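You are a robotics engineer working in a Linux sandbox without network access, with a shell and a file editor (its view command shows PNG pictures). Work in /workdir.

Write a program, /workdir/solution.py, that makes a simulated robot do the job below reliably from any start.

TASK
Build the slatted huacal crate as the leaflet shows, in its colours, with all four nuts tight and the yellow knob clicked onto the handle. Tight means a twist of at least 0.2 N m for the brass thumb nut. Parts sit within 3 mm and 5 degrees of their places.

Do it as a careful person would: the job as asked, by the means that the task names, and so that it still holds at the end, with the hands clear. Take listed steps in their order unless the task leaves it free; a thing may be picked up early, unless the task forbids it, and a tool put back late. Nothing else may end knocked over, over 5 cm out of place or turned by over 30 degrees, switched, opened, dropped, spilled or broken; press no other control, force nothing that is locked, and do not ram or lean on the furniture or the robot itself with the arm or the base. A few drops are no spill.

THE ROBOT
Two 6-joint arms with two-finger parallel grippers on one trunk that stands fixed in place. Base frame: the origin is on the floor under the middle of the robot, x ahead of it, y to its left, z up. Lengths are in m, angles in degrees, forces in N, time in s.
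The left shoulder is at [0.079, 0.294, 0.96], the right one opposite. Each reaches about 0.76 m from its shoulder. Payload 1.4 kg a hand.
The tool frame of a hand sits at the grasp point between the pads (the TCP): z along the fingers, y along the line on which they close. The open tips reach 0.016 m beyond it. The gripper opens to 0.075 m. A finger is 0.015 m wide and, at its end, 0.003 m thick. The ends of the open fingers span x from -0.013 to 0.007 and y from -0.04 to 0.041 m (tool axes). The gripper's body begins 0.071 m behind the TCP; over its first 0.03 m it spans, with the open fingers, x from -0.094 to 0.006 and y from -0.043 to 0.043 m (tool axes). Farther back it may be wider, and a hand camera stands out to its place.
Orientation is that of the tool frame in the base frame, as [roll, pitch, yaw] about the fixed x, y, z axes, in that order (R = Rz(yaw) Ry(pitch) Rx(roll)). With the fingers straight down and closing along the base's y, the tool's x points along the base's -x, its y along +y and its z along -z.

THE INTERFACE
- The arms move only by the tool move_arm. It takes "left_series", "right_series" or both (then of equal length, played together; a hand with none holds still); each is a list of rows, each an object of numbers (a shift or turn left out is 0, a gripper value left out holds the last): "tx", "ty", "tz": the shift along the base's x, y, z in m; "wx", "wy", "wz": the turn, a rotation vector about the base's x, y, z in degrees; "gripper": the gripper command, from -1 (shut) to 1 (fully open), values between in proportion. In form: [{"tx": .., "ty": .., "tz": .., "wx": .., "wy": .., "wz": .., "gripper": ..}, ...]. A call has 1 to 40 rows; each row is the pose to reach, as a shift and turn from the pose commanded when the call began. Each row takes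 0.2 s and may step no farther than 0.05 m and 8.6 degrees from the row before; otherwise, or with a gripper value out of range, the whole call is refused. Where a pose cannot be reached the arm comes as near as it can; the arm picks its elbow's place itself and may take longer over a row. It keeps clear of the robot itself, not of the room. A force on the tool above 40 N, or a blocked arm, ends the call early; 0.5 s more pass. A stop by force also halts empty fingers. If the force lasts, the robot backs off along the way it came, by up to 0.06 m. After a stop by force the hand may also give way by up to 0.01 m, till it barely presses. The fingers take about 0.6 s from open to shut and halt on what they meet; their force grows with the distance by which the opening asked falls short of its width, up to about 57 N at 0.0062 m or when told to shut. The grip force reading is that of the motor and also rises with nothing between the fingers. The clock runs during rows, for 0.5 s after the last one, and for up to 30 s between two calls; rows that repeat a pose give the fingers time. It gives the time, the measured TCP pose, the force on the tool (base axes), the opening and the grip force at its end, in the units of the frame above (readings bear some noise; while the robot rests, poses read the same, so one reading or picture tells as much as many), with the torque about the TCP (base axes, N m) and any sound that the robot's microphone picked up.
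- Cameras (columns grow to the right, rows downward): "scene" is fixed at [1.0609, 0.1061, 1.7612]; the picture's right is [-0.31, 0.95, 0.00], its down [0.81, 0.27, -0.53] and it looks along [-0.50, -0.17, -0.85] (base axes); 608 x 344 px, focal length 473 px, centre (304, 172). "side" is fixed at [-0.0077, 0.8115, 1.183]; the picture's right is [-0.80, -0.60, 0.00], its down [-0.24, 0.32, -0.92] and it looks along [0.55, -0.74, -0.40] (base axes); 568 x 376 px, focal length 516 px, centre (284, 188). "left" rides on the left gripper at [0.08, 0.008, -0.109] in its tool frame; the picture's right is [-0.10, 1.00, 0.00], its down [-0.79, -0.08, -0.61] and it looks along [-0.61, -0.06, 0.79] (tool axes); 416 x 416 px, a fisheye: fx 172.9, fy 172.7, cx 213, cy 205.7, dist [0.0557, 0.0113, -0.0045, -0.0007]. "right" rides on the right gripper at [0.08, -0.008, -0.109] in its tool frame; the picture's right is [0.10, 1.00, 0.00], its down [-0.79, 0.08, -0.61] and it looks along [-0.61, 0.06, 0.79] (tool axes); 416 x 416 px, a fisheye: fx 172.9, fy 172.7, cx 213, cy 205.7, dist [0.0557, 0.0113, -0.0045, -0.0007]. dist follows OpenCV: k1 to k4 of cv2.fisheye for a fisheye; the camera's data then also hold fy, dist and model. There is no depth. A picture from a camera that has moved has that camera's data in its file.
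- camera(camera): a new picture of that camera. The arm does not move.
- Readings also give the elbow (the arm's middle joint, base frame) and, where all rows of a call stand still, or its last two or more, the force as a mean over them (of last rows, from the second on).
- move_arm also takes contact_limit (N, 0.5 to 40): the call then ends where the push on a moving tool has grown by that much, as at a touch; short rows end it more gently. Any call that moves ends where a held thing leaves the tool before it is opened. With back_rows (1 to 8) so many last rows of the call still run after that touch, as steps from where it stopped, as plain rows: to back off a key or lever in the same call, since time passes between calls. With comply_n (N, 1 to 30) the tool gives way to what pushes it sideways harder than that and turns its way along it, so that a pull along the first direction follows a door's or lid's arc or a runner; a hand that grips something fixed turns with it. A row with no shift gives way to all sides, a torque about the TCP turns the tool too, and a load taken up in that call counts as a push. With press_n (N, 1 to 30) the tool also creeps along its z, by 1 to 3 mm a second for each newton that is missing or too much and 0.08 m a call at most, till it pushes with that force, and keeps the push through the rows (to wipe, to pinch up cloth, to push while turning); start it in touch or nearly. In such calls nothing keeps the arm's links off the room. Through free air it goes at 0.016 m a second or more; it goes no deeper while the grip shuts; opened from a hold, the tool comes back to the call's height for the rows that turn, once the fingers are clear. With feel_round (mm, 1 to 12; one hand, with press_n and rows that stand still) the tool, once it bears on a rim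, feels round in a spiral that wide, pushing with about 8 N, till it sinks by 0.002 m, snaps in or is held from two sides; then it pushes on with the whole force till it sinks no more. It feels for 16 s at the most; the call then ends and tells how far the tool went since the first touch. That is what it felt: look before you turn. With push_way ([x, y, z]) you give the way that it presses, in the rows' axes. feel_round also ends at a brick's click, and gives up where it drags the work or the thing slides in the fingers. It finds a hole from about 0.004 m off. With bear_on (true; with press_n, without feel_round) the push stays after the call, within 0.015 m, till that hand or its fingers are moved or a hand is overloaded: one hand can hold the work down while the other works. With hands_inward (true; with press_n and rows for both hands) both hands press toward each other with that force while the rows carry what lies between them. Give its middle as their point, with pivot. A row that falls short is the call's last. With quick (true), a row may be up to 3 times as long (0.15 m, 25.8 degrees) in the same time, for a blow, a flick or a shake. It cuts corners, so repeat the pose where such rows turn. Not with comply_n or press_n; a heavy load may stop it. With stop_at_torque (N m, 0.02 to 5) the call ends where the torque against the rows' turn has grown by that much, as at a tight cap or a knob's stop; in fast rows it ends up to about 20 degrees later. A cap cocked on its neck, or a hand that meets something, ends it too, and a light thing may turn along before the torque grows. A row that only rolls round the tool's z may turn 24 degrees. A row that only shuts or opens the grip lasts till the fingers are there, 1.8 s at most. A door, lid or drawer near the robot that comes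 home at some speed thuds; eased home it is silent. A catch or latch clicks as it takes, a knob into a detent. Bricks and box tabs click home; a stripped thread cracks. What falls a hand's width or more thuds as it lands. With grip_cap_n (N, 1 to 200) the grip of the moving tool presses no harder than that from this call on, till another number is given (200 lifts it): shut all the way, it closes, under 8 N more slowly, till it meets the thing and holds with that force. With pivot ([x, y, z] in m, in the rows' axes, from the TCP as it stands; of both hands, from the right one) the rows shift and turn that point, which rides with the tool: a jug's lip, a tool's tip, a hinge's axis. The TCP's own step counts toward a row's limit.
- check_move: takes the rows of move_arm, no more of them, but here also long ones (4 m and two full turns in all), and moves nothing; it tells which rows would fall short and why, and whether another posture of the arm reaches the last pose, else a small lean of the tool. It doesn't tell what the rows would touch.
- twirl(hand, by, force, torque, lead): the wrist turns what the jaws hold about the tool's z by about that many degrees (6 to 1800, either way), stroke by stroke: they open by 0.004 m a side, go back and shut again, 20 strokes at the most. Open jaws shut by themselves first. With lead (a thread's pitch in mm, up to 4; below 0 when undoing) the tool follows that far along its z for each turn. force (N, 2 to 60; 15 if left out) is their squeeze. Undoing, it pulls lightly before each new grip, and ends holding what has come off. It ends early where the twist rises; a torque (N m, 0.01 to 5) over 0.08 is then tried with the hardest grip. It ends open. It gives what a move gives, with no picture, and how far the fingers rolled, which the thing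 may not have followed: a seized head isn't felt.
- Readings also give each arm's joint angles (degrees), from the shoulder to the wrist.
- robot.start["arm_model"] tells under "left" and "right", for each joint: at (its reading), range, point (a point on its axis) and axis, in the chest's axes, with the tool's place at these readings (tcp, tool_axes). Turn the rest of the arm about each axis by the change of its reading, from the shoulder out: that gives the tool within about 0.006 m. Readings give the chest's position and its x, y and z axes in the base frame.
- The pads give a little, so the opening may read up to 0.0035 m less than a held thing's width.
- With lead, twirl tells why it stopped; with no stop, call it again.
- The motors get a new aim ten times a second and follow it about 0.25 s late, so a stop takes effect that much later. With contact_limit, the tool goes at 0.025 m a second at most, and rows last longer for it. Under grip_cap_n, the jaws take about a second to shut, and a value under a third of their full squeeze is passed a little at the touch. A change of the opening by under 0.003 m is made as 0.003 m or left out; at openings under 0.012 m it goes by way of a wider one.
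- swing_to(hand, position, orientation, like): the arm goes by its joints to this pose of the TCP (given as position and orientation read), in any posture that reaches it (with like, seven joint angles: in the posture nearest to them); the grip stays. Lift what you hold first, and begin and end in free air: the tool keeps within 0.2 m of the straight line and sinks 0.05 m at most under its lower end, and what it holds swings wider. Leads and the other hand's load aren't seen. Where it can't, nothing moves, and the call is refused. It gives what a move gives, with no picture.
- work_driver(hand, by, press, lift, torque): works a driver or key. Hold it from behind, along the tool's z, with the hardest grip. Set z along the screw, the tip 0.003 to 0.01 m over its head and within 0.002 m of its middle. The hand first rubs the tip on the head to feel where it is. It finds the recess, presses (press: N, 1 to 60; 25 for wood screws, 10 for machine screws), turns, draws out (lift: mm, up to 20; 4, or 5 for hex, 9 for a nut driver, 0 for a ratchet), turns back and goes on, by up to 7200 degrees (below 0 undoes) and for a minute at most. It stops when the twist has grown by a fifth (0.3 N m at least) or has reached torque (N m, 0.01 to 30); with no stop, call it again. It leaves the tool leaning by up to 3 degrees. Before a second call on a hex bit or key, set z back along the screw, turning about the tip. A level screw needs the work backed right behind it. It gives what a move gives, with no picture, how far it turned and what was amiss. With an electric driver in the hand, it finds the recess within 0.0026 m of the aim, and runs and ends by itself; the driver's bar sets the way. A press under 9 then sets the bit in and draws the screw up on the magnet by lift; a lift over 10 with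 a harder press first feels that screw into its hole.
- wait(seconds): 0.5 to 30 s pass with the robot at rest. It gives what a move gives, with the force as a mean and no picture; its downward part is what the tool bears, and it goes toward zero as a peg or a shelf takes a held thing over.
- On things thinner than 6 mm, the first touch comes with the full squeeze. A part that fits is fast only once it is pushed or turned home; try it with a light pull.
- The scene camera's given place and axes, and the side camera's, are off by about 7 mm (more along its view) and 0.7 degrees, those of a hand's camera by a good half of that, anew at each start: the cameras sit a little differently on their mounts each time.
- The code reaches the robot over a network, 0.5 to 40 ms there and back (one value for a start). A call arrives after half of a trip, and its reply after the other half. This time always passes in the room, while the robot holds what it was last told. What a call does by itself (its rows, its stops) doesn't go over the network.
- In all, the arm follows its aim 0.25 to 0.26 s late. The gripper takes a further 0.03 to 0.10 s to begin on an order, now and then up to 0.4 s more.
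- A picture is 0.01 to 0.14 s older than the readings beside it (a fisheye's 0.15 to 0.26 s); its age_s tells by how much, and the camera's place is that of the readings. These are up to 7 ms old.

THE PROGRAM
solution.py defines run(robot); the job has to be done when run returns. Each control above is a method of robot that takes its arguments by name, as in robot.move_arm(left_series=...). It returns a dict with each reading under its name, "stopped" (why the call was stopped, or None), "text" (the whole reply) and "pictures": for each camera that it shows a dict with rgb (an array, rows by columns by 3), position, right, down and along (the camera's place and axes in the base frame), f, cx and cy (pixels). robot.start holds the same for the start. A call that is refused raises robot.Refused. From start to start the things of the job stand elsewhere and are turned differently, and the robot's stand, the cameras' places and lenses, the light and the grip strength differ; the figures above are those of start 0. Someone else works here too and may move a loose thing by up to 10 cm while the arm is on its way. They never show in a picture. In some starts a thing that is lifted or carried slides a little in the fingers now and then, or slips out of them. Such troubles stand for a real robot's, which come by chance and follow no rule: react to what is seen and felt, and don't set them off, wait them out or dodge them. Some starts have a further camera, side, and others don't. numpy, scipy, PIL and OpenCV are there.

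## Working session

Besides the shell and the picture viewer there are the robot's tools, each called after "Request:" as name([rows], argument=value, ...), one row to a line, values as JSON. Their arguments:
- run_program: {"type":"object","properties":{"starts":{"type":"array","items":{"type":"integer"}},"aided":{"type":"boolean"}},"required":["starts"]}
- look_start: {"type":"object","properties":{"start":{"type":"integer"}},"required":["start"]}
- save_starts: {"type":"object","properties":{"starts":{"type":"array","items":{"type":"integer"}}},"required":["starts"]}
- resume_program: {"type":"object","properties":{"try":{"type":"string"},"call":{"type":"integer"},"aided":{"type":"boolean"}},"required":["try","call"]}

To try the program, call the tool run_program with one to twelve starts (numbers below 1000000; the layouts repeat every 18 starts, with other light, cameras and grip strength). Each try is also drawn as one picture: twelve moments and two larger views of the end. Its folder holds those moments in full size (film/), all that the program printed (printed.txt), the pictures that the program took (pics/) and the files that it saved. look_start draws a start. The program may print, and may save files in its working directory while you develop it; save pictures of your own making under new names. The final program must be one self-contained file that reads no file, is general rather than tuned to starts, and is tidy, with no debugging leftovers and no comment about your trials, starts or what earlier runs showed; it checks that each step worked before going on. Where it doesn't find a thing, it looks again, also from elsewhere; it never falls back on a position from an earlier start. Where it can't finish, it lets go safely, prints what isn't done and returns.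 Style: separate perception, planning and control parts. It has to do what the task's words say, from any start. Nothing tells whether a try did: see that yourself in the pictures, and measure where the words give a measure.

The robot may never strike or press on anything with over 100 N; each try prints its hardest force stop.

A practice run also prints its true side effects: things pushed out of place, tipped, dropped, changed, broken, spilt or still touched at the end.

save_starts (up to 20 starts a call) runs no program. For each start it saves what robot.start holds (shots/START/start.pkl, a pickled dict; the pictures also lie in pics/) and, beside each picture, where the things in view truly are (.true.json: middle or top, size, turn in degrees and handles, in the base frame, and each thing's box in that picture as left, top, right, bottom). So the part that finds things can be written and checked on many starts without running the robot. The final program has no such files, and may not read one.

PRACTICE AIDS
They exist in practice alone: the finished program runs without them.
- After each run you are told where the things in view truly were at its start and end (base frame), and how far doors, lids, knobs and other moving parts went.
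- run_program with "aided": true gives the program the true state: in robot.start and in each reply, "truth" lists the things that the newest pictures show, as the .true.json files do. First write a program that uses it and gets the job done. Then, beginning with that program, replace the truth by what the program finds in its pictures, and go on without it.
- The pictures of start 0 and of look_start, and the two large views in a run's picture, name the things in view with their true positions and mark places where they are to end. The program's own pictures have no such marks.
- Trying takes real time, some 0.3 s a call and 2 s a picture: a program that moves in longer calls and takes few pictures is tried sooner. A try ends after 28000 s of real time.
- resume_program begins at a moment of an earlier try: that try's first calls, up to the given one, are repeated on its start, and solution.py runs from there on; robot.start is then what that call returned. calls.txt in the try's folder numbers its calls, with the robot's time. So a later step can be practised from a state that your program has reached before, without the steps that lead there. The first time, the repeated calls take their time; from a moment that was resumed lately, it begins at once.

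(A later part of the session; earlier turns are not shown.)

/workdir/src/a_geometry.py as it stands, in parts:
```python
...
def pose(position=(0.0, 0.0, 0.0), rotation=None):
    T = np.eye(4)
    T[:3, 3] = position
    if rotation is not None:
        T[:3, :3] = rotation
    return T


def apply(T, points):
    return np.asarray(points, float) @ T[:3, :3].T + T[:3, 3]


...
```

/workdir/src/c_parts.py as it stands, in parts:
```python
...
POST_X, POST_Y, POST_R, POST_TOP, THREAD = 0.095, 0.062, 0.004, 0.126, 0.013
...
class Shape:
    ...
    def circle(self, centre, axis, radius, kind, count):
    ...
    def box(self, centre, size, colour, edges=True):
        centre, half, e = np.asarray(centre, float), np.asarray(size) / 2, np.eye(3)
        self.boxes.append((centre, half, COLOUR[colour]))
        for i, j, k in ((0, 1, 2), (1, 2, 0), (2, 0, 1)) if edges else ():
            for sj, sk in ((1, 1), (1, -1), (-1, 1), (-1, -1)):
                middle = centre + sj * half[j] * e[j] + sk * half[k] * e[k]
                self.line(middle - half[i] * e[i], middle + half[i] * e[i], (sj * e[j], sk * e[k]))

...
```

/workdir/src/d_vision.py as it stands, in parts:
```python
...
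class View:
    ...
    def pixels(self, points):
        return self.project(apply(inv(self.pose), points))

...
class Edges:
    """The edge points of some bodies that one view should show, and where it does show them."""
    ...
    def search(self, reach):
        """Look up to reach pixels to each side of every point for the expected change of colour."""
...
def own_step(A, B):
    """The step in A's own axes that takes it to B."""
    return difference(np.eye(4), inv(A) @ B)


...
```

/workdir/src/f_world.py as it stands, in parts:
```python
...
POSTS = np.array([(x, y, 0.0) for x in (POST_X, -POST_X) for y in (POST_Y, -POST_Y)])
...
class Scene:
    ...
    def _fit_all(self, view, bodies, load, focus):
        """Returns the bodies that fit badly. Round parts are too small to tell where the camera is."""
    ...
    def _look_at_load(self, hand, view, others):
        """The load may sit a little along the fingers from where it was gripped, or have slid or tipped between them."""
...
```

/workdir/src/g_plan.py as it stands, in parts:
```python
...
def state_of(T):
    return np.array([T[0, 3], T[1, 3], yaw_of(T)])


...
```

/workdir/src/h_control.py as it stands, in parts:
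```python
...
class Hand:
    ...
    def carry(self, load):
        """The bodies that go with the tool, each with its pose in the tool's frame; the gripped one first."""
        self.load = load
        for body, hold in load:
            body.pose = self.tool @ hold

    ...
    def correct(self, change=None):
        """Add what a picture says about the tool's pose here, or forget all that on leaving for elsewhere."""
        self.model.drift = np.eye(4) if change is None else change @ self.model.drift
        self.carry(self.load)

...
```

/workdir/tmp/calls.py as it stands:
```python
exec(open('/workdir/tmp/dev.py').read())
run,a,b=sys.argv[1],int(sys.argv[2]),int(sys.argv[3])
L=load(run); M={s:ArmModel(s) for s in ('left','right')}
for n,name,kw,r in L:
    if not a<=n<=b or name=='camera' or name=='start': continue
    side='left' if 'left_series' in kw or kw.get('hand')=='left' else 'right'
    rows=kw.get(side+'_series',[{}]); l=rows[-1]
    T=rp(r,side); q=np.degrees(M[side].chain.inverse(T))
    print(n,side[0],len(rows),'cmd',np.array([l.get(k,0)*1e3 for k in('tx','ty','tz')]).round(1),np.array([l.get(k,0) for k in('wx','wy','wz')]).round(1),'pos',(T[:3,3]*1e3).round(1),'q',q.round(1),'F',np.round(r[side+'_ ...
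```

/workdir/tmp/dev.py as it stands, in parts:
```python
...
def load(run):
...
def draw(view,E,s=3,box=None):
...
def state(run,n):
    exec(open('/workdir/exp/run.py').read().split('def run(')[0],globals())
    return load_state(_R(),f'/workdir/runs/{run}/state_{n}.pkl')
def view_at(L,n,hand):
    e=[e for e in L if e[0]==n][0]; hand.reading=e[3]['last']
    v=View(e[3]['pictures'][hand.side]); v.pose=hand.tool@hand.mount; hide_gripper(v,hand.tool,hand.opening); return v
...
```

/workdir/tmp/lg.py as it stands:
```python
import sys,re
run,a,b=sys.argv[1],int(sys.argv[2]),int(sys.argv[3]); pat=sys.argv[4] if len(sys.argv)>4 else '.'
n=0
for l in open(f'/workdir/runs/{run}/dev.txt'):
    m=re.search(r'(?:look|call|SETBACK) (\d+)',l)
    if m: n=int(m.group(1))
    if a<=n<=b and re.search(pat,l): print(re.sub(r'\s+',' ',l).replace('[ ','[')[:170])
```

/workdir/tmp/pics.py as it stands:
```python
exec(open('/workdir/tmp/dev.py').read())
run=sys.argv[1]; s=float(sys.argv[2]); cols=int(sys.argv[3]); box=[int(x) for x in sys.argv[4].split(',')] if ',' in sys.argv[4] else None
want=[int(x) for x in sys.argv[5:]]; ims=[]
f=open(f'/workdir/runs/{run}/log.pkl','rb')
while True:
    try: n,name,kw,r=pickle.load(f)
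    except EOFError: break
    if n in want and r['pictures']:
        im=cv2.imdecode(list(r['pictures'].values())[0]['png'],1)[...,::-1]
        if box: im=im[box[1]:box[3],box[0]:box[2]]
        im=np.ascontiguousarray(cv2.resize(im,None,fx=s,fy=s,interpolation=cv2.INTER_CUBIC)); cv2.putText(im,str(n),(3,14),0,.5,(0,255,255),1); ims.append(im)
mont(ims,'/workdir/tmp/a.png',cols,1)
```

```bash
cd /workdir; cat src/b_kinematics.py src/d_vision.py
```

```text
# --------------------------------------------------------------------------------------
# Kinematics
# --------------------------------------------------------------------------------------

class Chain:
    """Closed-form kinematics of one arm. Angles: swing, shoulder, elbow, wrist, side, roll."""

    OFFSET, UPPER, FORE_X, FORE_Z, WRIST, TOOL_X, TOOL_Z = 0.02, 0.264, 0.245, 0.06, 0.074, 0.044, 0.1663
    LOW = np.radians([-140.0, -35.0, 28.0, -88.0, -88.0, -118.0])
    HIGH = np.radians([140.0, 118.0, 175.0, 88.0, 88.0, 118.0])

    def __init__(self, base, mirror):
        self.base = np.asarray(base, float)
        self.mirror = mirror

    def frames(self, q):
        """Points on the six axes, the axes, and the tool's pose."""
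        R = rot_z(q[0])
        points, axes = [self.base], [UP]
        p = self.base + R[:, 0] * self.OFFSET
        for angle, link in ((q[1], (0, 0, self.UPPER)), (q[2] - math.pi / 2, (self.FORE_X, 0, self.FORE_Z)),
                            (q[3] - math.pi / 2, (0, 0, -self.WRIST))):
            points.append(p)
            axes.append(R[:, 1])
            R = R @ rot_y(angle)
            p = p + R @ link
        points += [p, p]
        axes.append(-R[:, 0])
        R = R @ rot_x(-q[4])
        axes.append(-R[:, 2])
        R = R @ rot_z(-q[5]) @ np.diag([-1.0, 1.0, -1.0])
        return np.array(points), np.array(axes), pose(p + R @ (self.TOOL_X, 0, self.TOOL_Z), R)

    def forward(self, q):
        return self.frames(q)[2]

    def inverse(self, T):
        """Joint angles for poses (..., 4, 4), elbow up; NaN where the arm is too short."""
        x, z = T[..., :3, 0], T[..., :3, 2]
        w = T[..., :3, 3] - self.TOOL_X * x - self.TOOL_Z * z - self.base
        swing = np.arctan2(w[..., 1], w[..., 0])
        c, s = np.cos(swing), np.sin(swing)
        z_out, z_side, z_up = z[..., 0] * c + z[..., 1] * s, z[..., 1] * c - z[..., 0] * s, z[..., 2]
        pitch = np.arctan2(-z_out, -z_up)
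        side = -np.arcsin(np.clip(z_side, -1, 1))
        hinge = np.stack([np.cos(pitch) * c, np.cos(pitch) * s, -np.sin(pitch)], -1)
        roll = np.arctan2((hinge * T[..., :3, 1]).sum(-1), -(hinge * x).sum(-1))
        out = np.hypot(w[..., 0], w[..., 1]) - self.OFFSET + self.WRIST * np.sin(pitch)
        up = w[..., 2] + self.WRIST * np.cos(pitch)
        fore = math.hypot(self.FORE_X, self.FORE_Z)
        with np.errstate(invalid='ignore'):
            bend = np.arccos((out ** 2 + up ** 2 - self.UPPER ** 2 - fore ** 2) / (2 * self.UPPER * fore))
        shoulder = np.arctan2(out, up) - np.arctan2(fore * np.sin(bend), self.UPPER + fore * np.cos(bend))
        elbow = bend + math.atan2(self.FORE_Z, self.FORE_X)
        return np.stack([swing, shoulder, elbow, wrap(pitch + math.pi - shoulder - elbow), side, roll], -1)

    def margin(self, q):
        """Least distance (radians) of a joint from its end; negative where out of reach."""
        return np.nan_to_num(np.minimum(q - self.LOW, self.HIGH - q).min(-1), nan=-1.0)


class ArmModel:
    """Where the tool truly is for given joint readings: the chain and its calibration."""

    def __init__(self, side):
        self.sign = 1 if side == 'left' else -1
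        self.chain = Chain((0.06, 0.3 * self.sign, 0.96), -self.sign)
        self.set_errors(np.zeros(12))

    def set_errors(self, errors):
        """A shift and a turn of the arm's base, then the joints' offsets."""
        self.errors = errors
        self.base = displaced(pose(self.chain.base), errors[:6]) @ pose(-self.chain.base)
        self.drift = np.eye(4)

    def tool(self, q):
        return self.drift @ self.base @ self.chain.forward(q + self.errors[6:])

    def joints(self, T):
        return self.chain.inverse(inv(self.drift @ self.base) @ T) - self.errors[6:]

    def margin(self, T):
        return self.chain.margin(self.joints(T))

    def swing(self, A, B, pace):
        """Poses after A up to B with all joints turning evenly."""
        a, b = self.joints(A), self.joints(B)
        step = difference(A, B)
        n = max(1, math.ceil(max(norm(step[:3]), 0.27 * norm(step[3:]), 0.2 * np.abs(b - a).max()) / pace))
        return np.array([self.tool(a + (b - a) * k / n) for k in range(1, n + 1)])

    def bearing(self, point):
        return math.atan2(point[1] - self.chain.base[1], point[0] - self.chain.base[0])

    def distance(self, point):
        return math.hypot(point[1] - self.chain.base[1], point[0] - self.chain.base[0])

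# --------------------------------------------------------------------------------------
# Perception: cameras and fitting shapes to pictures
# --------------------------------------------------------------------------------------

LUMA = np.array([0.299, 0.587, 0.114], np.float32)


class View:
    """One picture, its lens, and the camera's pose as given and as found."""

    def __init__(self, picture):
        self.rgb = np.asarray(picture['rgb'], np.float32)
        self.focal = np.array([picture['f'], picture.get('fy', picture['f'])])
        self.centre = np.array([picture['cx'], picture['cy']]) - 0.5
        self.dist = np.asarray(picture['dist']) if picture.get('model') == 'fisheye' else None
        u, _, vt = np.linalg.svd(np.column_stack([picture['right'], picture['down'], picture['along']]))
        self.given = pose(picture['position'], u @ vt)
        self.pose = self.given.copy()
        h, w = self.rgb.shape[:2]
        self.usable = np.zeros((h, w), np.uint8)
        self.usable[3:-3, 3:-3] = 1
        if self.dist is not None:
            v, u = np.mgrid[:h, :w]
            self.usable[np.hypot(u - self.centre[0], v - self.centre[1]) > 0.485 * w] = 0
        self._balance()

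    def _balance(self):
        """Take out brightness and colour cast: the table top gets its nominal colour."""
        x, y = np.mgrid[0.25:0.8:0.01, -0.65:0.65:0.01].reshape(2, -1)
        uv = self.pixels(np.column_stack([x, y, np.full(len(x), TABLE_Z)]))
        colours = self.sample(uv)[self.sees(uv)]
        r, g, b = colours.T
        colours = colours[(g > 1.1 * r) & (b > 0.78 * g) & (b < 1.08 * g) & (g > 45)]
        gain = COLOUR['table'] / np.median(colours, 0) if len(colours) > 30 else np.ones(3)
        self.ceiling = float(252 * gain.min())
        self.rgb = np.minimum(self.rgb * gain.astype(np.float32), self.ceiling)

    def _bend(self, theta):
        return theta * np.polyval(np.r_[self.dist[::-1], 1.0], theta * theta)

    def project(self, p):
        """Pixels of points given in the camera's frame."""
        if self.dist is None:
            return self.centre + self.focal * p[..., :2] / np.maximum(p[..., 2:], 1e-3)
        r = np.hypot(p[..., :1], p[..., 1:2]) + 1e-12
        return self.centre + self.focal * p[..., :2] * (self._bend(np.minimum(np.arctan2(r, p[..., 2:]), 1.5)) / r)

    def pixels(self, points):
        return self.project(apply(inv(self.pose), points))

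    def slopes(self, p):
        """Pixels, and how they move with the points (camera's frame)."""
        uv = self.project(p)
        return uv, np.stack([(self.project(p + 1e-5 * e) - uv) / 1e-5 for e in np.eye(3)], -1)

    def rays(self, uv):
        """Directions in the base frame."""
        xy = (np.asarray(uv, float) - self.centre) / self.focal
        if self.dist is None:
            d = unit(np.concatenate([xy, np.ones_like(xy[..., :1])], -1))
        else:
            r = norm(xy, axis=-1, keepdims=True) + 1e-12
            grid = np.linspace(0, 1.5, 600)
            theta = np.interp(r, self._bend(grid), grid)
            d = np.concatenate([xy / r * np.sin(theta), np.cos(theta)], -1)
        return d @ self.pose[:3, :3].T

    def on_plane(self, uv, z):
        d = self.rays(uv)
        return self.pose[:3, 3] + d * ((z - self.pose[2, 3]) / np.minimum(d[..., 2:], -1e-3))

    def sees(self, uv):
        h, w = self.usable.shape
        ij = np.rint(uv).astype(int)
        return self.usable[np.clip(ij[..., 1], 0, h - 1), np.clip(ij[..., 0], 0, w - 1)] > 0

    def sample(self, uv, image=None):
        image = self.rgb if image is None else image
        if not uv.size:
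            return np.zeros(uv.shape[:-1] + image.shape[2:], np.float32)
        grid = np.asarray(uv, np.float32).reshape(uv.shape[0], -1, 2)
        values = cv2.remap(image, grid, None, cv2.INTER_LINEAR, borderMode=cv2.BORDER_REPLICATE)
        return values.reshape(uv.shape[:-1] + image.shape[2:])


class Body:
    """A part and where it is believed to be. Its freedoms are given in its own axes."""

    def __init__(self, kind, T, shape=None):
        self.kind, self.shape, self.pose = kind, shape or SHAPES[kind], T
        self.doubt, self.parts = np.zeros(6), []

    def may_slide(self, distance, angle):
        self.doubt = np.array([distance, distance, 0.0, 0.0, 0.0, 0.0 if self.kind in ROUND else angle])
        return self

    @property
    def position(self):
        return self.pose[:3, 3]


def cast(origin, rays, bodies):
    """What each ray meets first: distance, a number for the face, the colour expected, the body."""
    n = len(rays)
    depth = (TABLE_Z - origin[2]) / np.minimum(rays[:, 2], -1e-3)
    face, owner = np.zeros(n, int), np.full(n, -1)
    colour = np.tile(np.array(COLOUR['table'], float), (n, 1))
    number = 0
    for index, body in enumerate(bodies):
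        R, towards = body.pose[:3, :3], body.position - origin
        near = np.flatnonzero(towards @ towards - np.maximum(rays @ towards, 0) ** 2 < (body.shape.radius + 0.003) ** 2)
        if not len(near):
            continue
        o, d = -towards @ R, rays[near] @ R
        d[d == 0] = 1e-9

        def enter(hit, t, normal, side, paint):
            hit = hit & (t > 0) & (t < depth[near])
            i = near[hit]
            depth[i], face[i], owner[i] = t[hit], number + side[hit], index
            colour[i] = np.outer(0.55 + 0.45 * np.maximum(normal[hit] @ R[2], 0), paint)

        for centre, half, paint in body.shape.boxes:
            middle, spread = (centre - o) / d, half / np.abs(d)
            side = (middle - spread).argmax(1)
            t = (middle - spread).max(1)
            number += 4
            enter(t < (middle + spread).min(1), t, -np.eye(3)[side] * np.sign(d), side, paint)
        for centre, axis, radius, half, paint, _ in body.shape.cylinders:
            oa, da = (o - centre) @ axis, d @ axis
            op, dp = o - centre - oa * axis, d - np.outer(da, axis)
            a, b = 1 - da * da + 1e-12, dp @ op
            square = b * b - a * (op @ op - radius ** 2)
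            root = np.sqrt(np.maximum(square, 0))
            wall, cap = (-b - root) / a, -oa / da - half / np.abs(da)
            t, side = np.maximum(wall, cap), (cap > wall).astype(int)
            normal = np.where(side[:, None], -np.outer(np.sign(da), axis), (op + t[:, None] * dp) / radius)
            number += 4
            enter((square > 0) & (t < np.minimum((root - b) / a, -oa / da + half / np.abs(da))), t, normal, side, paint)
        for centre, axis, radius in body.shape.holes:
            offset = o + depth[near, None] * d - centre
            i = near[(owner[near] == index) & (np.abs(offset @ axis) < 1e-4) & ((offset ** 2).sum(1) < radius ** 2)]
            number += 1
            face[i] = -number
            colour[i] *= 0.25
    return depth, face, colour, owner


def edge_points(body, eye):
    """Points (body's frame), tangents and kinds of the edges that face a camera at eye."""
    eye = apply(inv(body.pose), eye)
    e = body.shape.edges
    sight = unit(eye - e[:, :3])
    facing = np.maximum((sight * e[:, 6:9]).sum(1), (sight * e[:, 9:12]).sum(1))
    e = e[facing > np.where(e[:, 12] == EDGE, 0.05, 0.25)]
    points, tangents, kinds = [e[:, :3]], [e[:, 3:6]], [e[:, 12]]
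    for centre, axis, radius, half, _, count in body.shape.cylinders:
        out = eye - centre - ((eye - centre) @ axis) * axis
        c = radius / norm(out)
        if c < 0.8:
            along = centre + np.outer((2 * np.arange(count) + 1 - count) * half / count, axis)
            for side in (1, -1):
                points.append(along + radius * (c * unit(out) + side * math.sqrt(1 - c * c) * np.cross(axis, unit(out))))
                tangents.append(np.tile(axis, (count, 1)))
                kinds.append(np.full(count, EDGE))
    return np.vstack(points), np.vstack(tangents), np.concatenate(kinds).astype(int)


class Edges:
    """The edge points of some bodies that one view should show, and where it does show them."""

    def __init__(self, view, bodies, others=()):
        self.view, self.bodies = view, bodies
        eye = view.pose[:3, 3]
        parts = [edge_points(b, eye) for b in bodies]
        self.owner = np.concatenate([np.full(len(p[0]), i) for i, p in enumerate(parts)])
        self.local, self.tangent, self.kind = (np.concatenate([p[k] for p in parts]) for k in range(3))
        self._keep(view.sees(view.pixels(self.points())))
        uv, normal = self._in_picture()
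        probes = uv[:, None] + np.array([0, -0.7, 0.7, -2.8, 2.8])[:, None] * normal[:, None]
        depth, face, colour, owner = cast(eye, view.rays(probes).reshape(-1, 3), list(bodies) + list(others))
        depth, face, colour, owner = depth.reshape(-1, 5), face.reshape(-1, 5), colour.reshape(-1, 5, 3), owner.reshape(-1, 5)
        self.outer = owner[:, 1] != owner[:, 2]
        self.before, self.after = np.minimum(colour[:, 1], view.ceiling), np.minimum(colour[:, 2], view.ceiling)
        crowded = (face[:, 1] != face[:, 3]) | (face[:, 2] != face[:, 4])
        self.weight = np.where(self.kind == HOLE, 1.5, np.where(crowded, 0.35, 1.0))
        distance = norm(self.points() - eye, axis=1)
        contrast = norm(self.after - self.before, axis=1)
        self._keep((depth[:, 0] > distance - 0.0015) & (depth[:, 1:3].min(1) > distance - 0.008)
                   & ((contrast > 25) | (self.kind == GROOVE)) & view.sees(probes[:, 3]) & view.sees(probes[:, 4]))

    def _keep(self, chosen):
        for name in ('owner', 'local', 'tangent', 'kind', 'before', 'after', 'weight', 'outer'):
            if hasattr(self, name):
                setattr(self, name, getattr(self, name)[chosen])

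    def _turned(self, vectors):
        return np.einsum('nij,nj->ni', np.array([b.pose[:3, :3] for b in self.bodies])[self.owner], vectors)

    def points(self):
        return self._turned(self.local) + np.array([b.position for b in self.bodies])[self.owner]

    def _in_picture(self):
        points = self.points()
        uv = self.view.pixels(points)
        along = unit(self.view.pixels(points + 1e-4 * self._turned(self.tangent)) - uv)
        return uv, along[:, ::-1] * (-1, 1)

    def search(self, reach):
        """Look up to reach pixels to each side of every point for the expected change of colour."""
        uv, self.normal = self._in_picture()
        self.target, self.found = uv, np.zeros(len(uv), bool)
        if not len(uv):
            return
        offsets = np.arange(-math.ceil(reach) - 2.5, math.ceil(reach) + 2.6, 0.5)
        line = uv[:, None] + offsets[:, None] * self.normal[:, None]
        aside = 0.7 * (self.normal[:, ::-1] * (1, -1))[:, None]
        profile = sum(self.view.sample(line + k * aside) for k in (-1, 0, 1)) / 3
        change = self.after - self.before
        size = norm(change, axis=1, keepdims=True) + 1e-6
        step = profile[:, 5:-3] - profile[:, 3:-5] + 0.5 * (profile[:, 6:-2] - profile[:, 2:-6])
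        response = (step * (change / size)[:, None]).sum(2) / (1.2 * size)
        luma = profile @ LUMA
        valley = (np.minimum(luma[:, :-8] + luma[:, 1:-7], luma[:, 8:] + luma[:, 7:-1]) / 2
                  - (luma[:, 3:-5] + 2 * luma[:, 4:-4] + luma[:, 5:-3]) / 4)
        groove = self.kind == GROOVE
        response[groove] = valley[groove] / 60
        offsets = offsets[5:-5]
        middle = response[:, 1:-1]
        peak = (middle >= response[:, :-2]) & (middle > response[:, 2:]) & self.view.sees(line[:, 5:-5])
        score = np.where(peak & (middle > 0.2), np.minimum(middle, 1.0) * np.exp(-0.7 * (offsets / reach) ** 2), 0)
        best, rows = score.argmax(1), np.arange(len(uv))
        a, b, c = (response[rows, best + k] for k in range(3))
        shift = offsets[best] + 0.25 * (a - c) / np.minimum(a - 2 * b + c, -1e-6)
        self.found = score[rows, best] > 0
        self.target = uv + np.where(self.found, shift, 0)[:, None] * self.normal

    def equations(self):
        """Misfits in pixels, and their slopes by the camera's and the owner's own six freedoms."""
        view, T = self.view, self.view.pose
        p = apply(inv(T), self.points())
        uv, slopes = view.slopes(p)
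        g = np.einsum('ni,nij->nj', self.normal, slopes)
        turns = np.array([b.pose[:3, :3] for b in self.bodies])[self.owner]
        h = np.einsum('nj,nji->ni', g @ T[:3, :3].T, turns)
        misfit = ((uv - self.target) * self.normal).sum(1)
        return misfit, np.hstack([-g, np.cross(g, p), h, np.cross(self.local, h)])

    def agreement(self, tolerance=1.0):
        """For each body: how many of its points fit, and how many should be seen."""
        good = self.found & (np.abs(self.equations()[0]) < tolerance)
        return (np.bincount(self.owner, good, len(self.bodies)), np.bincount(self.owner, None, len(self.bodies)))


class Outline(Edges):
    """Only the outline: brass in the shade of the hand shows nothing within it."""

    def __init__(self, view, bodies, others=()):
        super().__init__(view, bodies, others)
        self._keep(self.outer)


def own_step(A, B):
    """The step in A's own axes that takes it to B."""
    return difference(np.eye(4), inv(A) @ B)


def fit_views(views, shown, camera_spread, reaches, others=(), edge_type=Edges):
    """Move the cameras (within their covariance) and the bodies (within their doubts) till the edges meet the pictures."""
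    bodies = list(dict.fromkeys(body for group in shown for body in group))
    movers = list(views) + bodies
    priors = [m.pose.copy() for m in movers]
    spread = block_diag(camera_spread, *(np.diag(b.doubt ** 2) for b in bodies))
    free = np.flatnonzero(np.diag(spread) > 0)
    stiffness = np.linalg.inv(spread[np.ix_(free, free)])
    for round_, reach in enumerate(reaches):
        if round_ in (0, len(reaches) - 2):
            edges = [edge_type(view, group, others) for view, group in zip(views, shown)]
        for e in edges:
            e.search(reach)
        for scale in (0.6 * reach, 0.35 * reach, 0.3 * reach):
            information, pull = np.zeros_like(spread), np.zeros(len(spread))
            for k, e in enumerate(edges):
                misfit, slopes = e.equations()
                weight = e.found * e.weight / (1 + (misfit / scale) ** 2) ** 2 / 0.7 ** 2
                for i, body in enumerate(e.bodies):
                    own = e.owner == i
                    at = (6 * np.array([[k], [movers.index(body)]]) + np.arange(6)).ravel()
                    information[np.ix_(at, at)] += slopes[own].T @ (slopes[own] * weight[own, None])
                    pull[at] += slopes[own].T @ (weight * misfit)[own]
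            strayed = np.concatenate([own_step(p, m.pose) for p, m in zip(priors, movers)])[free]
            step = np.zeros(len(spread))
            step[free] = -np.linalg.solve(information[np.ix_(free, free)] + stiffness, pull[free] + stiffness @ strayed)
            for mover, s in zip(movers, step.reshape(-1, 6)):
                mover.pose = mover.pose @ pose(s[:3], rot(s[3:]))
    return edges


def fit(view, bodies, camera_doubt=(0, 0), reaches=(5, 3, 2, 1.5), others=(), edge_type=Edges):
    """The same for one view, whose camera is in doubt by a distance and an angle."""
    return fit_views([view], [bodies], np.diag(np.repeat(camera_doubt, 3) ** 2.0), reaches, others, edge_type)[0]


# --------------------------------------------------------------------------------------
# Perception: the hand in its own camera
# --------------------------------------------------------------------------------------

# A finger's outline (mm, from its pad): down its back, round the tip, up its inner edge.
FINGER_OUTLINE = np.array([(7.9, 19.0, -44.9), (8.0, 11.0, -26.3), (7.8, 6.3, -14.4), (7.6, 2.8, 6.2), (7.7, 1.7, 11.2),
                           (6.3, 0.8, 14.0), (4.3, 0.3, 15.1), (-5.0, 0.1, 14.8), (-18.0, -0.1, -1.3),
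                           (-55.9, 2.4, -44.2)]) / 1000
FINGER_ROOT = np.array([(-90, 2, -62), (8, 3, -66), (9, 23.5, -66), (9, 23.5, -56)]) / 1000


def fingers(points, opening):
    """The points of one finger, on both fingers."""
    return [(points + (0, opening / 2, 0)) * (1, side, 1) for side in (1, -1)]


class FingerEdges(Edges):
    """The dark fingers against whatever lies behind them."""

    def __init__(self, view, bodies, others=()):
        self.view, self.bodies = view, bodies
        edges = bodies[0].shape.edges
        self.local, self.tangent, self.kind = edges[:, :3], edges[:, 3:6], edges[:, 12].astype(int)
        self.owner, self.weight = np.zeros(len(edges), int), np.ones(len(edges))
        self.before, self.after = np.full((len(edges), 3), 45.0), np.full((len(edges), 3), 95.0)


def camera_mount(view, tool, opening):
    """The camera's true pose on the hand, from where its picture shows the open fingers."""
    shape = Shape()
    for outline, order in zip(fingers(FINGER_OUTLINE, opening), (1, -1)):
        for a, b in zip(outline[::order], outline[::order][1:]):
            shape.line(a, b, (UP, UP), spacing=0.0015)
    hand = Body('fingers', tool, shape.done())
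    fit(view, [hand], (0.003, 0.005), (9, 7, 5, 3, 2, 1.5), edge_type=FingerEdges)
    return inv(tool) @ view.pose


def hide_gripper(view, tool, opening):
    """Mark the part of a hand camera's picture that the gripper covers."""
    mask = np.zeros_like(view.usable)
    palm = [(0.008, y, -0.054) for y in np.linspace(-0.045, 0.045, 7)] + [(0.03, 0.07, -0.16), (0.03, -0.07, -0.16)]
    for outline in fingers(np.vstack([FINGER_OUTLINE, FINGER_ROOT]), opening) + [np.array(palm)]:
        cv2.fillPoly(mask, [np.rint(view.pixels(apply(tool, outline))).astype(np.int32)], 1)
    view.usable[cv2.dilate(mask, np.ones((5, 5))) > 0] = 0
```

```bash
cd /workdir; for s in 2 3 5 7 10 12 13 16 17; do echo "== $s"; grep -E "^thread|down|SETBACK|again" runs/023_start$s/dev.txt | awk '/^thread/{printf "\n%s %s:", substr($2,1,1), $3} /    down/{printf " %s", $2} /again/{printf " again"} /SETBACK/{printf " [SB %s]", $2}' | grep -E ": .* .* .*" ; done
```

```text
== 2
l red: 0.0 4.0 5.0 4.0 5.0 6.0
r short: 0.0 4.0 5.0 4.0 5.0
l white: 0.0 0.0 5.0 0.0 5.0 6.0 [SB 588]
r blue: 0.0 0.0 5.0 0.0 5.0 4.0
r blue: 0.0 0.0 4.0 5.0 [SB 1302] [SB 1651] [SB 1656] [SB 1661] [SB 1767] [SB 1823] [SB 1885] [SB 1945]
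== 3
l red: 0.0 4.0 5.0
l white: 0.0 0.0 5.0 0.0 5.0 6.0 4.0
l white: 0.0 4.0 5.0
l green: 0.0 0.0 5.0 0.0 4.0
l green: 0.0 0.0 5.0 0.0 4.0 5.0 4.0 5.0 6.0 [SB 673]
l green: 0.0 0.0 4.0 5.0 4.0 5.0 6.0 [SB 750]
l green: 0.0 0.0 4.0 5.0 4.0 5.0 6.0 [SB 810]
r blue: 0.0 4.0 5.0 [SB 1578] [SB 1599] [SB 1761] [SB 1768] [SB 1787] [SB 1795]
== 5
l white: 0.0 0.0 4.0 5.0 4.0 5.0
r blue: 0.0 0.0 4.0 [SB 1534] [SB 1549] [SB 1586] [SB 1600] [SB 1640] [SB 1699] [SB 1743] [SB 1781]
== 7
l red: 0.0 4.0 [SB 291]
l red: 0.0 0.0 4.0
r short: 0.0 0.0 4.0 5.0
r short: 0.0 4.0 5.0 4.0
l green: 0.0 0.0 5.0 0.0 5.0 6.0 [SB 661]
l green: 0.0 0.0 5.0 0.0 4.0 5.0 4.0 5.0 6.0
l green: 0.0 0.0 5.0 4.0
r blue: 0.0 4.0 [SB 1670] [SB 1688] [SB 1727] [SB 1816] [SB 1905] [SB 2005] [SB 2103]
== 10
r short: 0.0 0.0 4.0
r short: 0.0 0.0 4.0
l green: 0.0 4.0 5.0
r blue: 0.0 0.0 5.0 0.0 5.0 4.0
r blue: 0.0 4.0 [SB 1034] [SB 1035] [SB 1036] [SB 1037] [SB 1037] [SB 1037] [SB 1037] [SB 1037] [SB 1037]
== 12
l red: 0.0 4.0 5.0
l red: 0.0 0.0 4.0 5.0
r blue: 0.0 0.0 5.0 0.0 5.0 6.0 [SB 704]
r blue: 0.0 0.0 4.0 5.0
r blue: 0.0 4.0 5.0 [SB 1228] [SB 1500] [SB 1683] [SB 1691] [SB 1707] [SB 1853] [SB 1878]
== 13
r short: 0.0 4.0 [SB 225]
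l green: 0.0 4.0 5.0
r blue: 0.0 0.0 4.0 5.0
r blue: 0.0 4.0 5.0 [SB 1046] [SB 1090] [SB 1134] [SB 1178] [SB 1222] [SB 1266] [SB 1310] [SB 1354]
== 16
l red: 0.0 0.0 4.0
l white: 0.0 0.0 5.0 0.0 5.0 6.0 [SB 546]
l white: 0.0 0.0 5.0 0.0 5.0 6.0 [SB 674]
l white: 0.0 0.0 5.0 0.0 5.0 6.0 [SB 761]
l white: 0.0 0.0 5.0 0.0 5.0 6.0 [SB 851]
l white: 0.0 0.0 5.0 0.0 5.0 6.0 [SB 956]
l white: 0.0 0.0 5.0 0.0 5.0 6.0 [SB 1047]
l white: 0.0 0.0 5.0 0.0 5.0 6.0 [SB 1136]
== 17
r short: 0.0 4.0 5.0
l red: 0.0 4.0 5.0
l red: 0.0 4.0 5.0
r short: 0.0 4.0 5.0 4.0
l white: 0.0 0.0 5.0 0.0 5.0 6.0 [SB 543]
l white: 0.0 0.0 5.0 0.0 5.0 6.0 [SB 643]
l white: 0.0 0.0 5.0 0.0 5.0 6.0 [SB 740]
l white: 0.0 0.0 5.0 0.0 5.0 6.0 [SB 832] [SB 833] [SB 834] [SB 835] [SB 836]
```

```bash
cd /workdir; python tmp/lg.py 023_start17 455 520; python tmp/calls.py 023_start17 476 496
```

```text
 look 455 [0. -0.1 0.2] 0.19 flo74/112 *whi129/136 
 at [-1.1 -0.3 0. ] 
 width 0.0208 0.022 
thread left white [0. -0.062 0.057] t 675.0 
 look 464 [0.1 -0.1 0.4] 0.34 *flo252/424 
 load 76/82 76/82 [-0. -0.3 0.1] [0. 0. -0.1] 
 over [1.5 3.9 22.2 1.5 3.7 22.9] 
 look 467 [-0.2 -0.2 0.3] 0.44 *flo256/426 
 load 80/82 80/82 [-0. -0. 0.1] [0. 0. -0.] 
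 over [-0.2 -1.3 2.9 -0.2 -1.6 3.4] 
 look 470 [-0.1 0.1 -0. ] 0.29 *flo263/435 
 load 80/82 80/82 [-0. 0. 0.] [0. 0. -0.] 
 over [-0.2 -0.5 -0.2 -0.2 -1.1 0.2] 
 look 473 [-0.1 -0.1 0. ] 0.23 *flo256/433 
 load 81/82 81/82 [-0. 0. 0.] [-0. 0. 0.] 
 over [-0.2 -1.5 -1.5 -0.2 -0.9 -1.6] 
 look 476 [-0.1 0.1 -0.1] 0.2 *flo246/420 
 load 80/82 80/82 [0. 0. 0.] [0. 0. 0.] 
 over [0.6 0.7 2.5 0.6 -0.2 1.4] 
 look 479 [0. 0.1 -0.2] 0.13 *flo255/436 
 load 80/82 80/82 [-0. 0. 0.] [0. 0. 0.] 
 down 0.0 [-0.1 -1.2] [1. 1. 6.] 
 look 482 [-0.1 -0.5 0.4] 0.07 *flo245/434 
 load 79/82 79/82 [-0.1 -0. 0.1] [0. 0. -0.1] 
 over [-0.8 -1. 0.9 -0.8 -0.6 0.2] 
 look 485 [-0. -0.1 -0.1] 0.02 *flo243/430 
 load 79/82 79/82 [-0. -0. 0.1] [0. -0. 0.] 
 over [-0.3 0.7 1.5 -0.3 0.4 0.3] 
 down 0.0 [0.3 -1.4] [-0. -0. 7.] 
 look 488 [-0. 0.3 -0.2] 0.08 *flo246/413 
 load 80/82 80/82 [-0. 0. 0.1] [-0. 0. 0.] 
 over [1.8 -1.7 -0.9 1.8 -1.3 -1.8] 
 look 491 [0. -0.2 -0. ] 0.09 *flo237/429 
 load 79/82 79/82 [0. -0. 0.] [-0. 0. -0.] 
 over [-1. 0.6 1. -1. -0.1 1.1] 
 look 494 [-0. 0. 0.] 0.03 *flo241/419 
 load 80/82 80/82 [-0. 0. 0.] [-0. -0. 0.] 
 over [0.5 -0.3 -0.2 0.5 -0.6 0.2] 
 look 497 [-0.1 -0. -0. ] 0.14 *flo240/419 
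 load 80/82 80/82 [-0. -0. 0.1] [0. -0. 0.] 
 over [-0.4 -0.4 -0.1 -0.4 0.2 0.1] 
 down 5.0 [1.4 -0.7] [1. -0. 6.] 
 look 501 [-0.1 0.2 0.2] 0.12 *flo247/429 
 load 76/82 76/82 [-0.1 0. 0. ] [-0. -0. 0.] 
 over [4.6 1.7 1.7 4.6 3.1 0.1] 
 look 504 [0.2 -0.1 -0.2] 0.03 *flo256/442 
 load 77/82 77/82 [0. -0. 0.] [-0. -0. -0.] 
 over [-1. 1.1 1.3 -1. 0.6 0.7] 
 look 507 [0.1 -0.3 0. ] 0.14 *flo236/423 
 load 78/82 78/82 [0. -0. 0.] [-0. 0. -0.] 
 over [-1.3 -0.6 -1.2 -1.3 -0.5 -1. ] 
 look 509 [0. -0.1 0.1] 0.08 *flo245/420 
 load 76/82 76/82 [-0. -0. 0.] [0. 0. -0.] 
 over [0.5 -0.1 0.5 0.5 0.2 0.5] 
 down 0.0 [1.3 -1.2] [0. 0. 6.] 
 look 512 [-0.1 -0. 0. ] 0.09 *flo236/413 
 load 79/82 79/82 [0. 0. 0.] [0. -0. 0.] 
 over [1.6 -2. -1.6 1.6 -1.4 -3.3] 
 look 515 [0.1 0. -0. ] 0.18 *flo245/419 
 load 76/82 76/82 [0. -0. -0.1] [-0. -0. -0.] 
 over [-0.1 1.6 0.4 -0.1 1.2 0.6] 
 look 518 [-0. 0.1 0. ] 0.1 *flo243/416 
 load 78/82 78/82 [0. 0. 0.] [-0. 0. 0.] 
 over [-0. -0.4 -2.1 -0. -0.7 -1.5] 
 down 5.0 [0.4 -0.6] [1. -0. 5.] 
477 l 6 cmd [-0.1  0.2 -1.5] [ 0.3  0.3 -0.2] pos [429.4  41.7 890.6] q [-33.7  38.8  71.9  59.1  14.8  49.2] F [ 1. -1. -1.] w 20.8 t 695.7  
478 l 6 cmd [-0.5 -0.1 -0.7] [ 0.   0.  -0.2] pos [428.   41.5 888.3] q [-33.8  38.8  72.5  58.7  14.8  49.4] F [-1.  0. -0.] w 20.8 t 697.4  
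480 l 6 cmd [ -0.4  -0.8 -16.5] [ 0.1 -0.   0.1] pos [428.1  41.2 884.5] q [-33.8  38.6  73.7  57.3  14.9  49.5] F [1. 1. 6.] w 20.8 t 699.2  
481 l 3 cmd [ 0.4  0.5 19.5] [-0.3 -0.3 -0.2] pos [428.   41.9 890.2] q [-33.7  38.5  72.4  58.9  14.8  49.5] F [-1.  0. -1.] w 20.8 t 700.3  
483 l 6 cmd [ 0.8 -0.7 -1. ] [0.3 0.1 0.1] pos [429.7  40.9 892.1] q [-33.7  38.8  71.6  59.3  14.8  49.4] F [-1. -0.  0.] w 20.8 t 702.1  
484 l 6 cmd [-0.6  0.1 -1.7] [ 0.2  0.1 -0. ] pos [429.5  40.5 890.4] q [-33.8  39.   71.7  59.1  14.9  49.4] F [ 0. -1. -1.] w 20.8 t 703.9  
486 l 7 cmd [ -0.7  -0.6 -17.6] [ 0.2  0.1 -0.1] pos [429.9  38.6 884.9] q [-34.   38.9  73.1  57.1  14.6  49.2] F [-0. -0.  7.] w 20.8 t 705.9  
487 l 3 cmd [ 1.5 -1.4 19.7] [-0.5 -0.7  0.1] pos [427.6  38.7 887.7] q [-34.2  38.8  72.6  58.2  14.6  49.2] F [ 0.  1. -1.] w 20.8 t 707.0  
489 l 6 cmd [ 0.8  1.8 -0. ] [0.3 0.5 0.1] pos [431.   40.4 891.5] q [-33.8  39.1  71.2  59.4  14.7  49.7] F [-0.  1. -0.] w 20.8 t 708.8  
490 l 6 cmd [-1.3  0.1 -1.7] [0.2 0.3 0.2] pos [429.2  40.6 890.1] q [-33.9  39.3  71.2  59.7  14.5  49.2] F [ 1.  0. -0.] w 20.8 t 710.6  
492 l 6 cmd [-0.2 -0.9 -0.7] [ 0.   0.  -0.2] pos [429.2  40.4 889.6] q [-33.9  39.4  71.1  59.7  14.5  49.3] F [ 0. -0. -0.] w 20.8 t 712.4  
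493 l 6 cmd [-0.2 -0.5 -0.4] [-0.1  0.  -0.1] pos [428.7  39.5 889. ] q [-34.   39.5  71.   59.7  14.5  49.2] F [ 0. -1. -0.] w 20.8 t 714.1  
495 l 6 cmd [ 0.4  0.5 -0. ] [-0.1 -0.  -0.1] pos [428.9  39.  888.8] q [-34.1  39.5  71.1  59.5  14.5  49.1] F [-2.  0. -1.] w 20.8 t 715.9  
496 l 6 cmd [0.2 0.7 0.1] [-0.   0.1 -0.1] pos [429.5  40.3 888.8] q [-33.9  39.6  71.   59.7  14.5  49.6] F [-1.  1. -1.] w 20.8 t 717.6  
```

```bash
cd /workdir; python tmp/pics.py 023_start17 3.2 2 60,60,360,300 479 485; ls runs/023_start17 | head -50; ls runs/023_start17/film
```

```text
calls.txt
dev.txt
film
film.png
log.pkl
pics
printed.txt
solution.py
state_120.pkl
state_142.pkl
state_158.pkl
state_173.pkl
state_187.pkl
state_203.pkl
state_229.pkl
state_264.pkl
state_28.pkl
state_304.pkl
state_343.pkl
state_376.pkl
state_422.pkl
state_450.pkl
state_50.pkl
state_54.pkl
state_544.pkl
state_552.pkl
state_644.pkl
state_653.pkl
state_741.pkl
state_749.pkl
state_75.pkl
state_833.pkl
state_834.pkl
state_835.pkl
state_836.pkl
state_97.pkl
00_0s.png
01_49s.png
02_99s.png
03_144s.png
04_199s.png
05_274s.png
06_426s.png
07_593s.png
08_731s.png
09_857s.png
10_1055s.png
11_1167s.png
```

View /workdir/tmp/a.png

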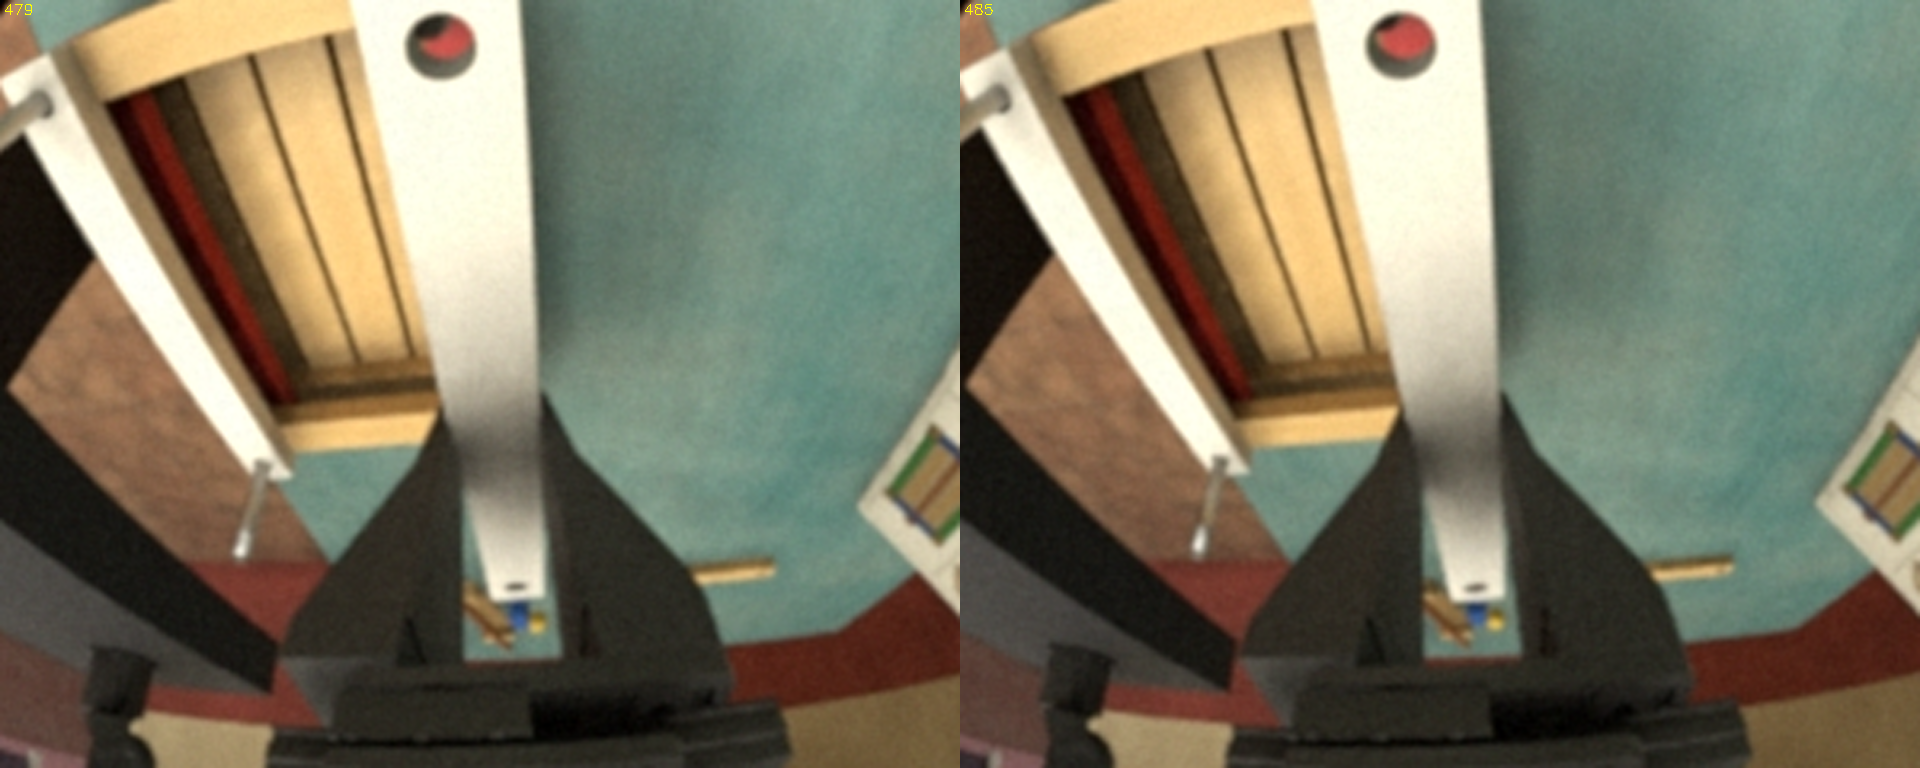

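```bash
cd /workdir; cat > tmp/v1.py <<'E'
exec(open('/workdir/tmp/dev.py').read())
import io
run,st,n=sys.argv[1],int(sys.argv[2]),int(sys.argv[3]); side=sys.argv[4]
job=state(run,st); L=load(run); h=job.hands[side=='right']; sc=job.scene
print([ (k,T[:3,3]) for k,T in sc.crate.parts]); print(h.load, state_of(sc.crate.pose))
v=view_at(L,n,h); h.carry(h.load); load_=[b for b,_ in h.load]
near=[b for b in sc.bodies if b not in load_ and norm(b.position-v.pose[:3,3])<.3+b.shape.radius]
e0=v.pose.copy()
sc._fit_all(v,near,load_,sc.crate); print(sc.note, own_step(e0,v.pose)*1e3)
h.correct(v.pose@inv(e0))
if load_: sc._look_at_load(h,v,near)
E=Edges(v,[sc.crate]+load_,[b for b in near if b is not sc.crate]); E.search(1.5)
s=4.5; box=np.array([0,0,300,260])
im=draw(v,E,s,box)
for p in POSTS:
    for z,r in ((POST_TOP,POST_R),):
        ring=apply(sc.crate.pose,p+np.array([(r*np.cos(a),r*np.sin(a),z) for a in np.arange(24)*np.pi/12]))
        for u in v.pixels(ring): cv2.circle(im,tuple(np.rint(((u-box[:2]+.5)*s-.5)*4).astype(int)),5,(0,255,0),-1,cv2.LINE_AA,2)
cv2.imwrite('/workdir/tmp/a.png',im)
E
python tmp/v1.py 023_start17 544 543 left 2>&1 | tail; python tmp/lg.py 023_start17 536 560
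```

```text
[('short', array([-0.095,  0.   ,  0.015])), ('short', array([0.095, 0.   , 0.015])), ('red', array([0.   , 0.062, 0.029])), ('red', array([ 0.   , -0.062,  0.029])), ('short', array([-0.095,  0.   ,  0.043])), ('short', array([0.095, 0.   , 0.043])), ('white', array([0.   , 0.062, 0.057]))]
[(<__main__.Body object at 0x7f5e8dfb0c50>, array([[-0.951, -0.001, -0.309, -0.001],
       [-0.001,  1.   , -0.   , -0.   ],
       [ 0.309,  0.   , -0.951,  0.019],
       [ 0.   ,  0.   ,  0.   ,  1.   ]]))] [0.376 0.035 1.611]
 *flo242/417 [-0.022 -0.005  0.072  0.296  0.292  0.439]
      load 80/82 80/82 [-0.  0.  0.] [-0.  0.  0.]
 look 537 [0.1 -0.1 -0.2] 0.12 *flo257/446 
 load 80/82 80/82 [0.1 -0. -0.1] [-0. 0. 0.] 
 over [-1.8 1.9 0.6 -1.8 1.2 0.3] 
 look 540 [-0. 0.1 -0.2] 0.16 *flo245/429 
 load 79/82 79/82 [-0. 0. -0.] [-0. 0. 0.] 
 over [-0.7 0.2 1. -0.7 0.6 1. ] 
 look 543 [-0. -0.4 0.1] 0.1 *flo234/424 
 load 80/82 80/82 [-0. 0. 0.] [0. 0. -0.] 
 over [-0.2 0. -1.8 -0.2 -0.6 -2.2] 
SETBACK 543 a slat would not go on the posts 
== step 18 call 544 cpu 35 t 788.3 
put left white [0.52 0.06 0.74] -90.0 
 look 546 [0.4 -1.3 0.7] 0.78 flo261/707 
 load 77/82 77/82 [-0. -0. 0.1] [-0. 0. -0.] 
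 look 552 [-0. -0.7 0.6] 0.37 flo209/651 *whi122/123 
== step 19 call 552 cpu 36 t 797.3 
pick left white [0.521 0.061 0.74 ] grasp -0.005 18.0 True t 797.3 
 look 554 [-0. -0.4 0.4] 0.06 flo257/668 *whi128/136 
 look 557 [0.3 0.8 -1. ] 0.19 flo204/557 *whi126/136 
 at [-0.6 1.4 -0.5] 
 width 0.021 0.022 
thread left white [0. -0.062 0.057] t 809.4 
```

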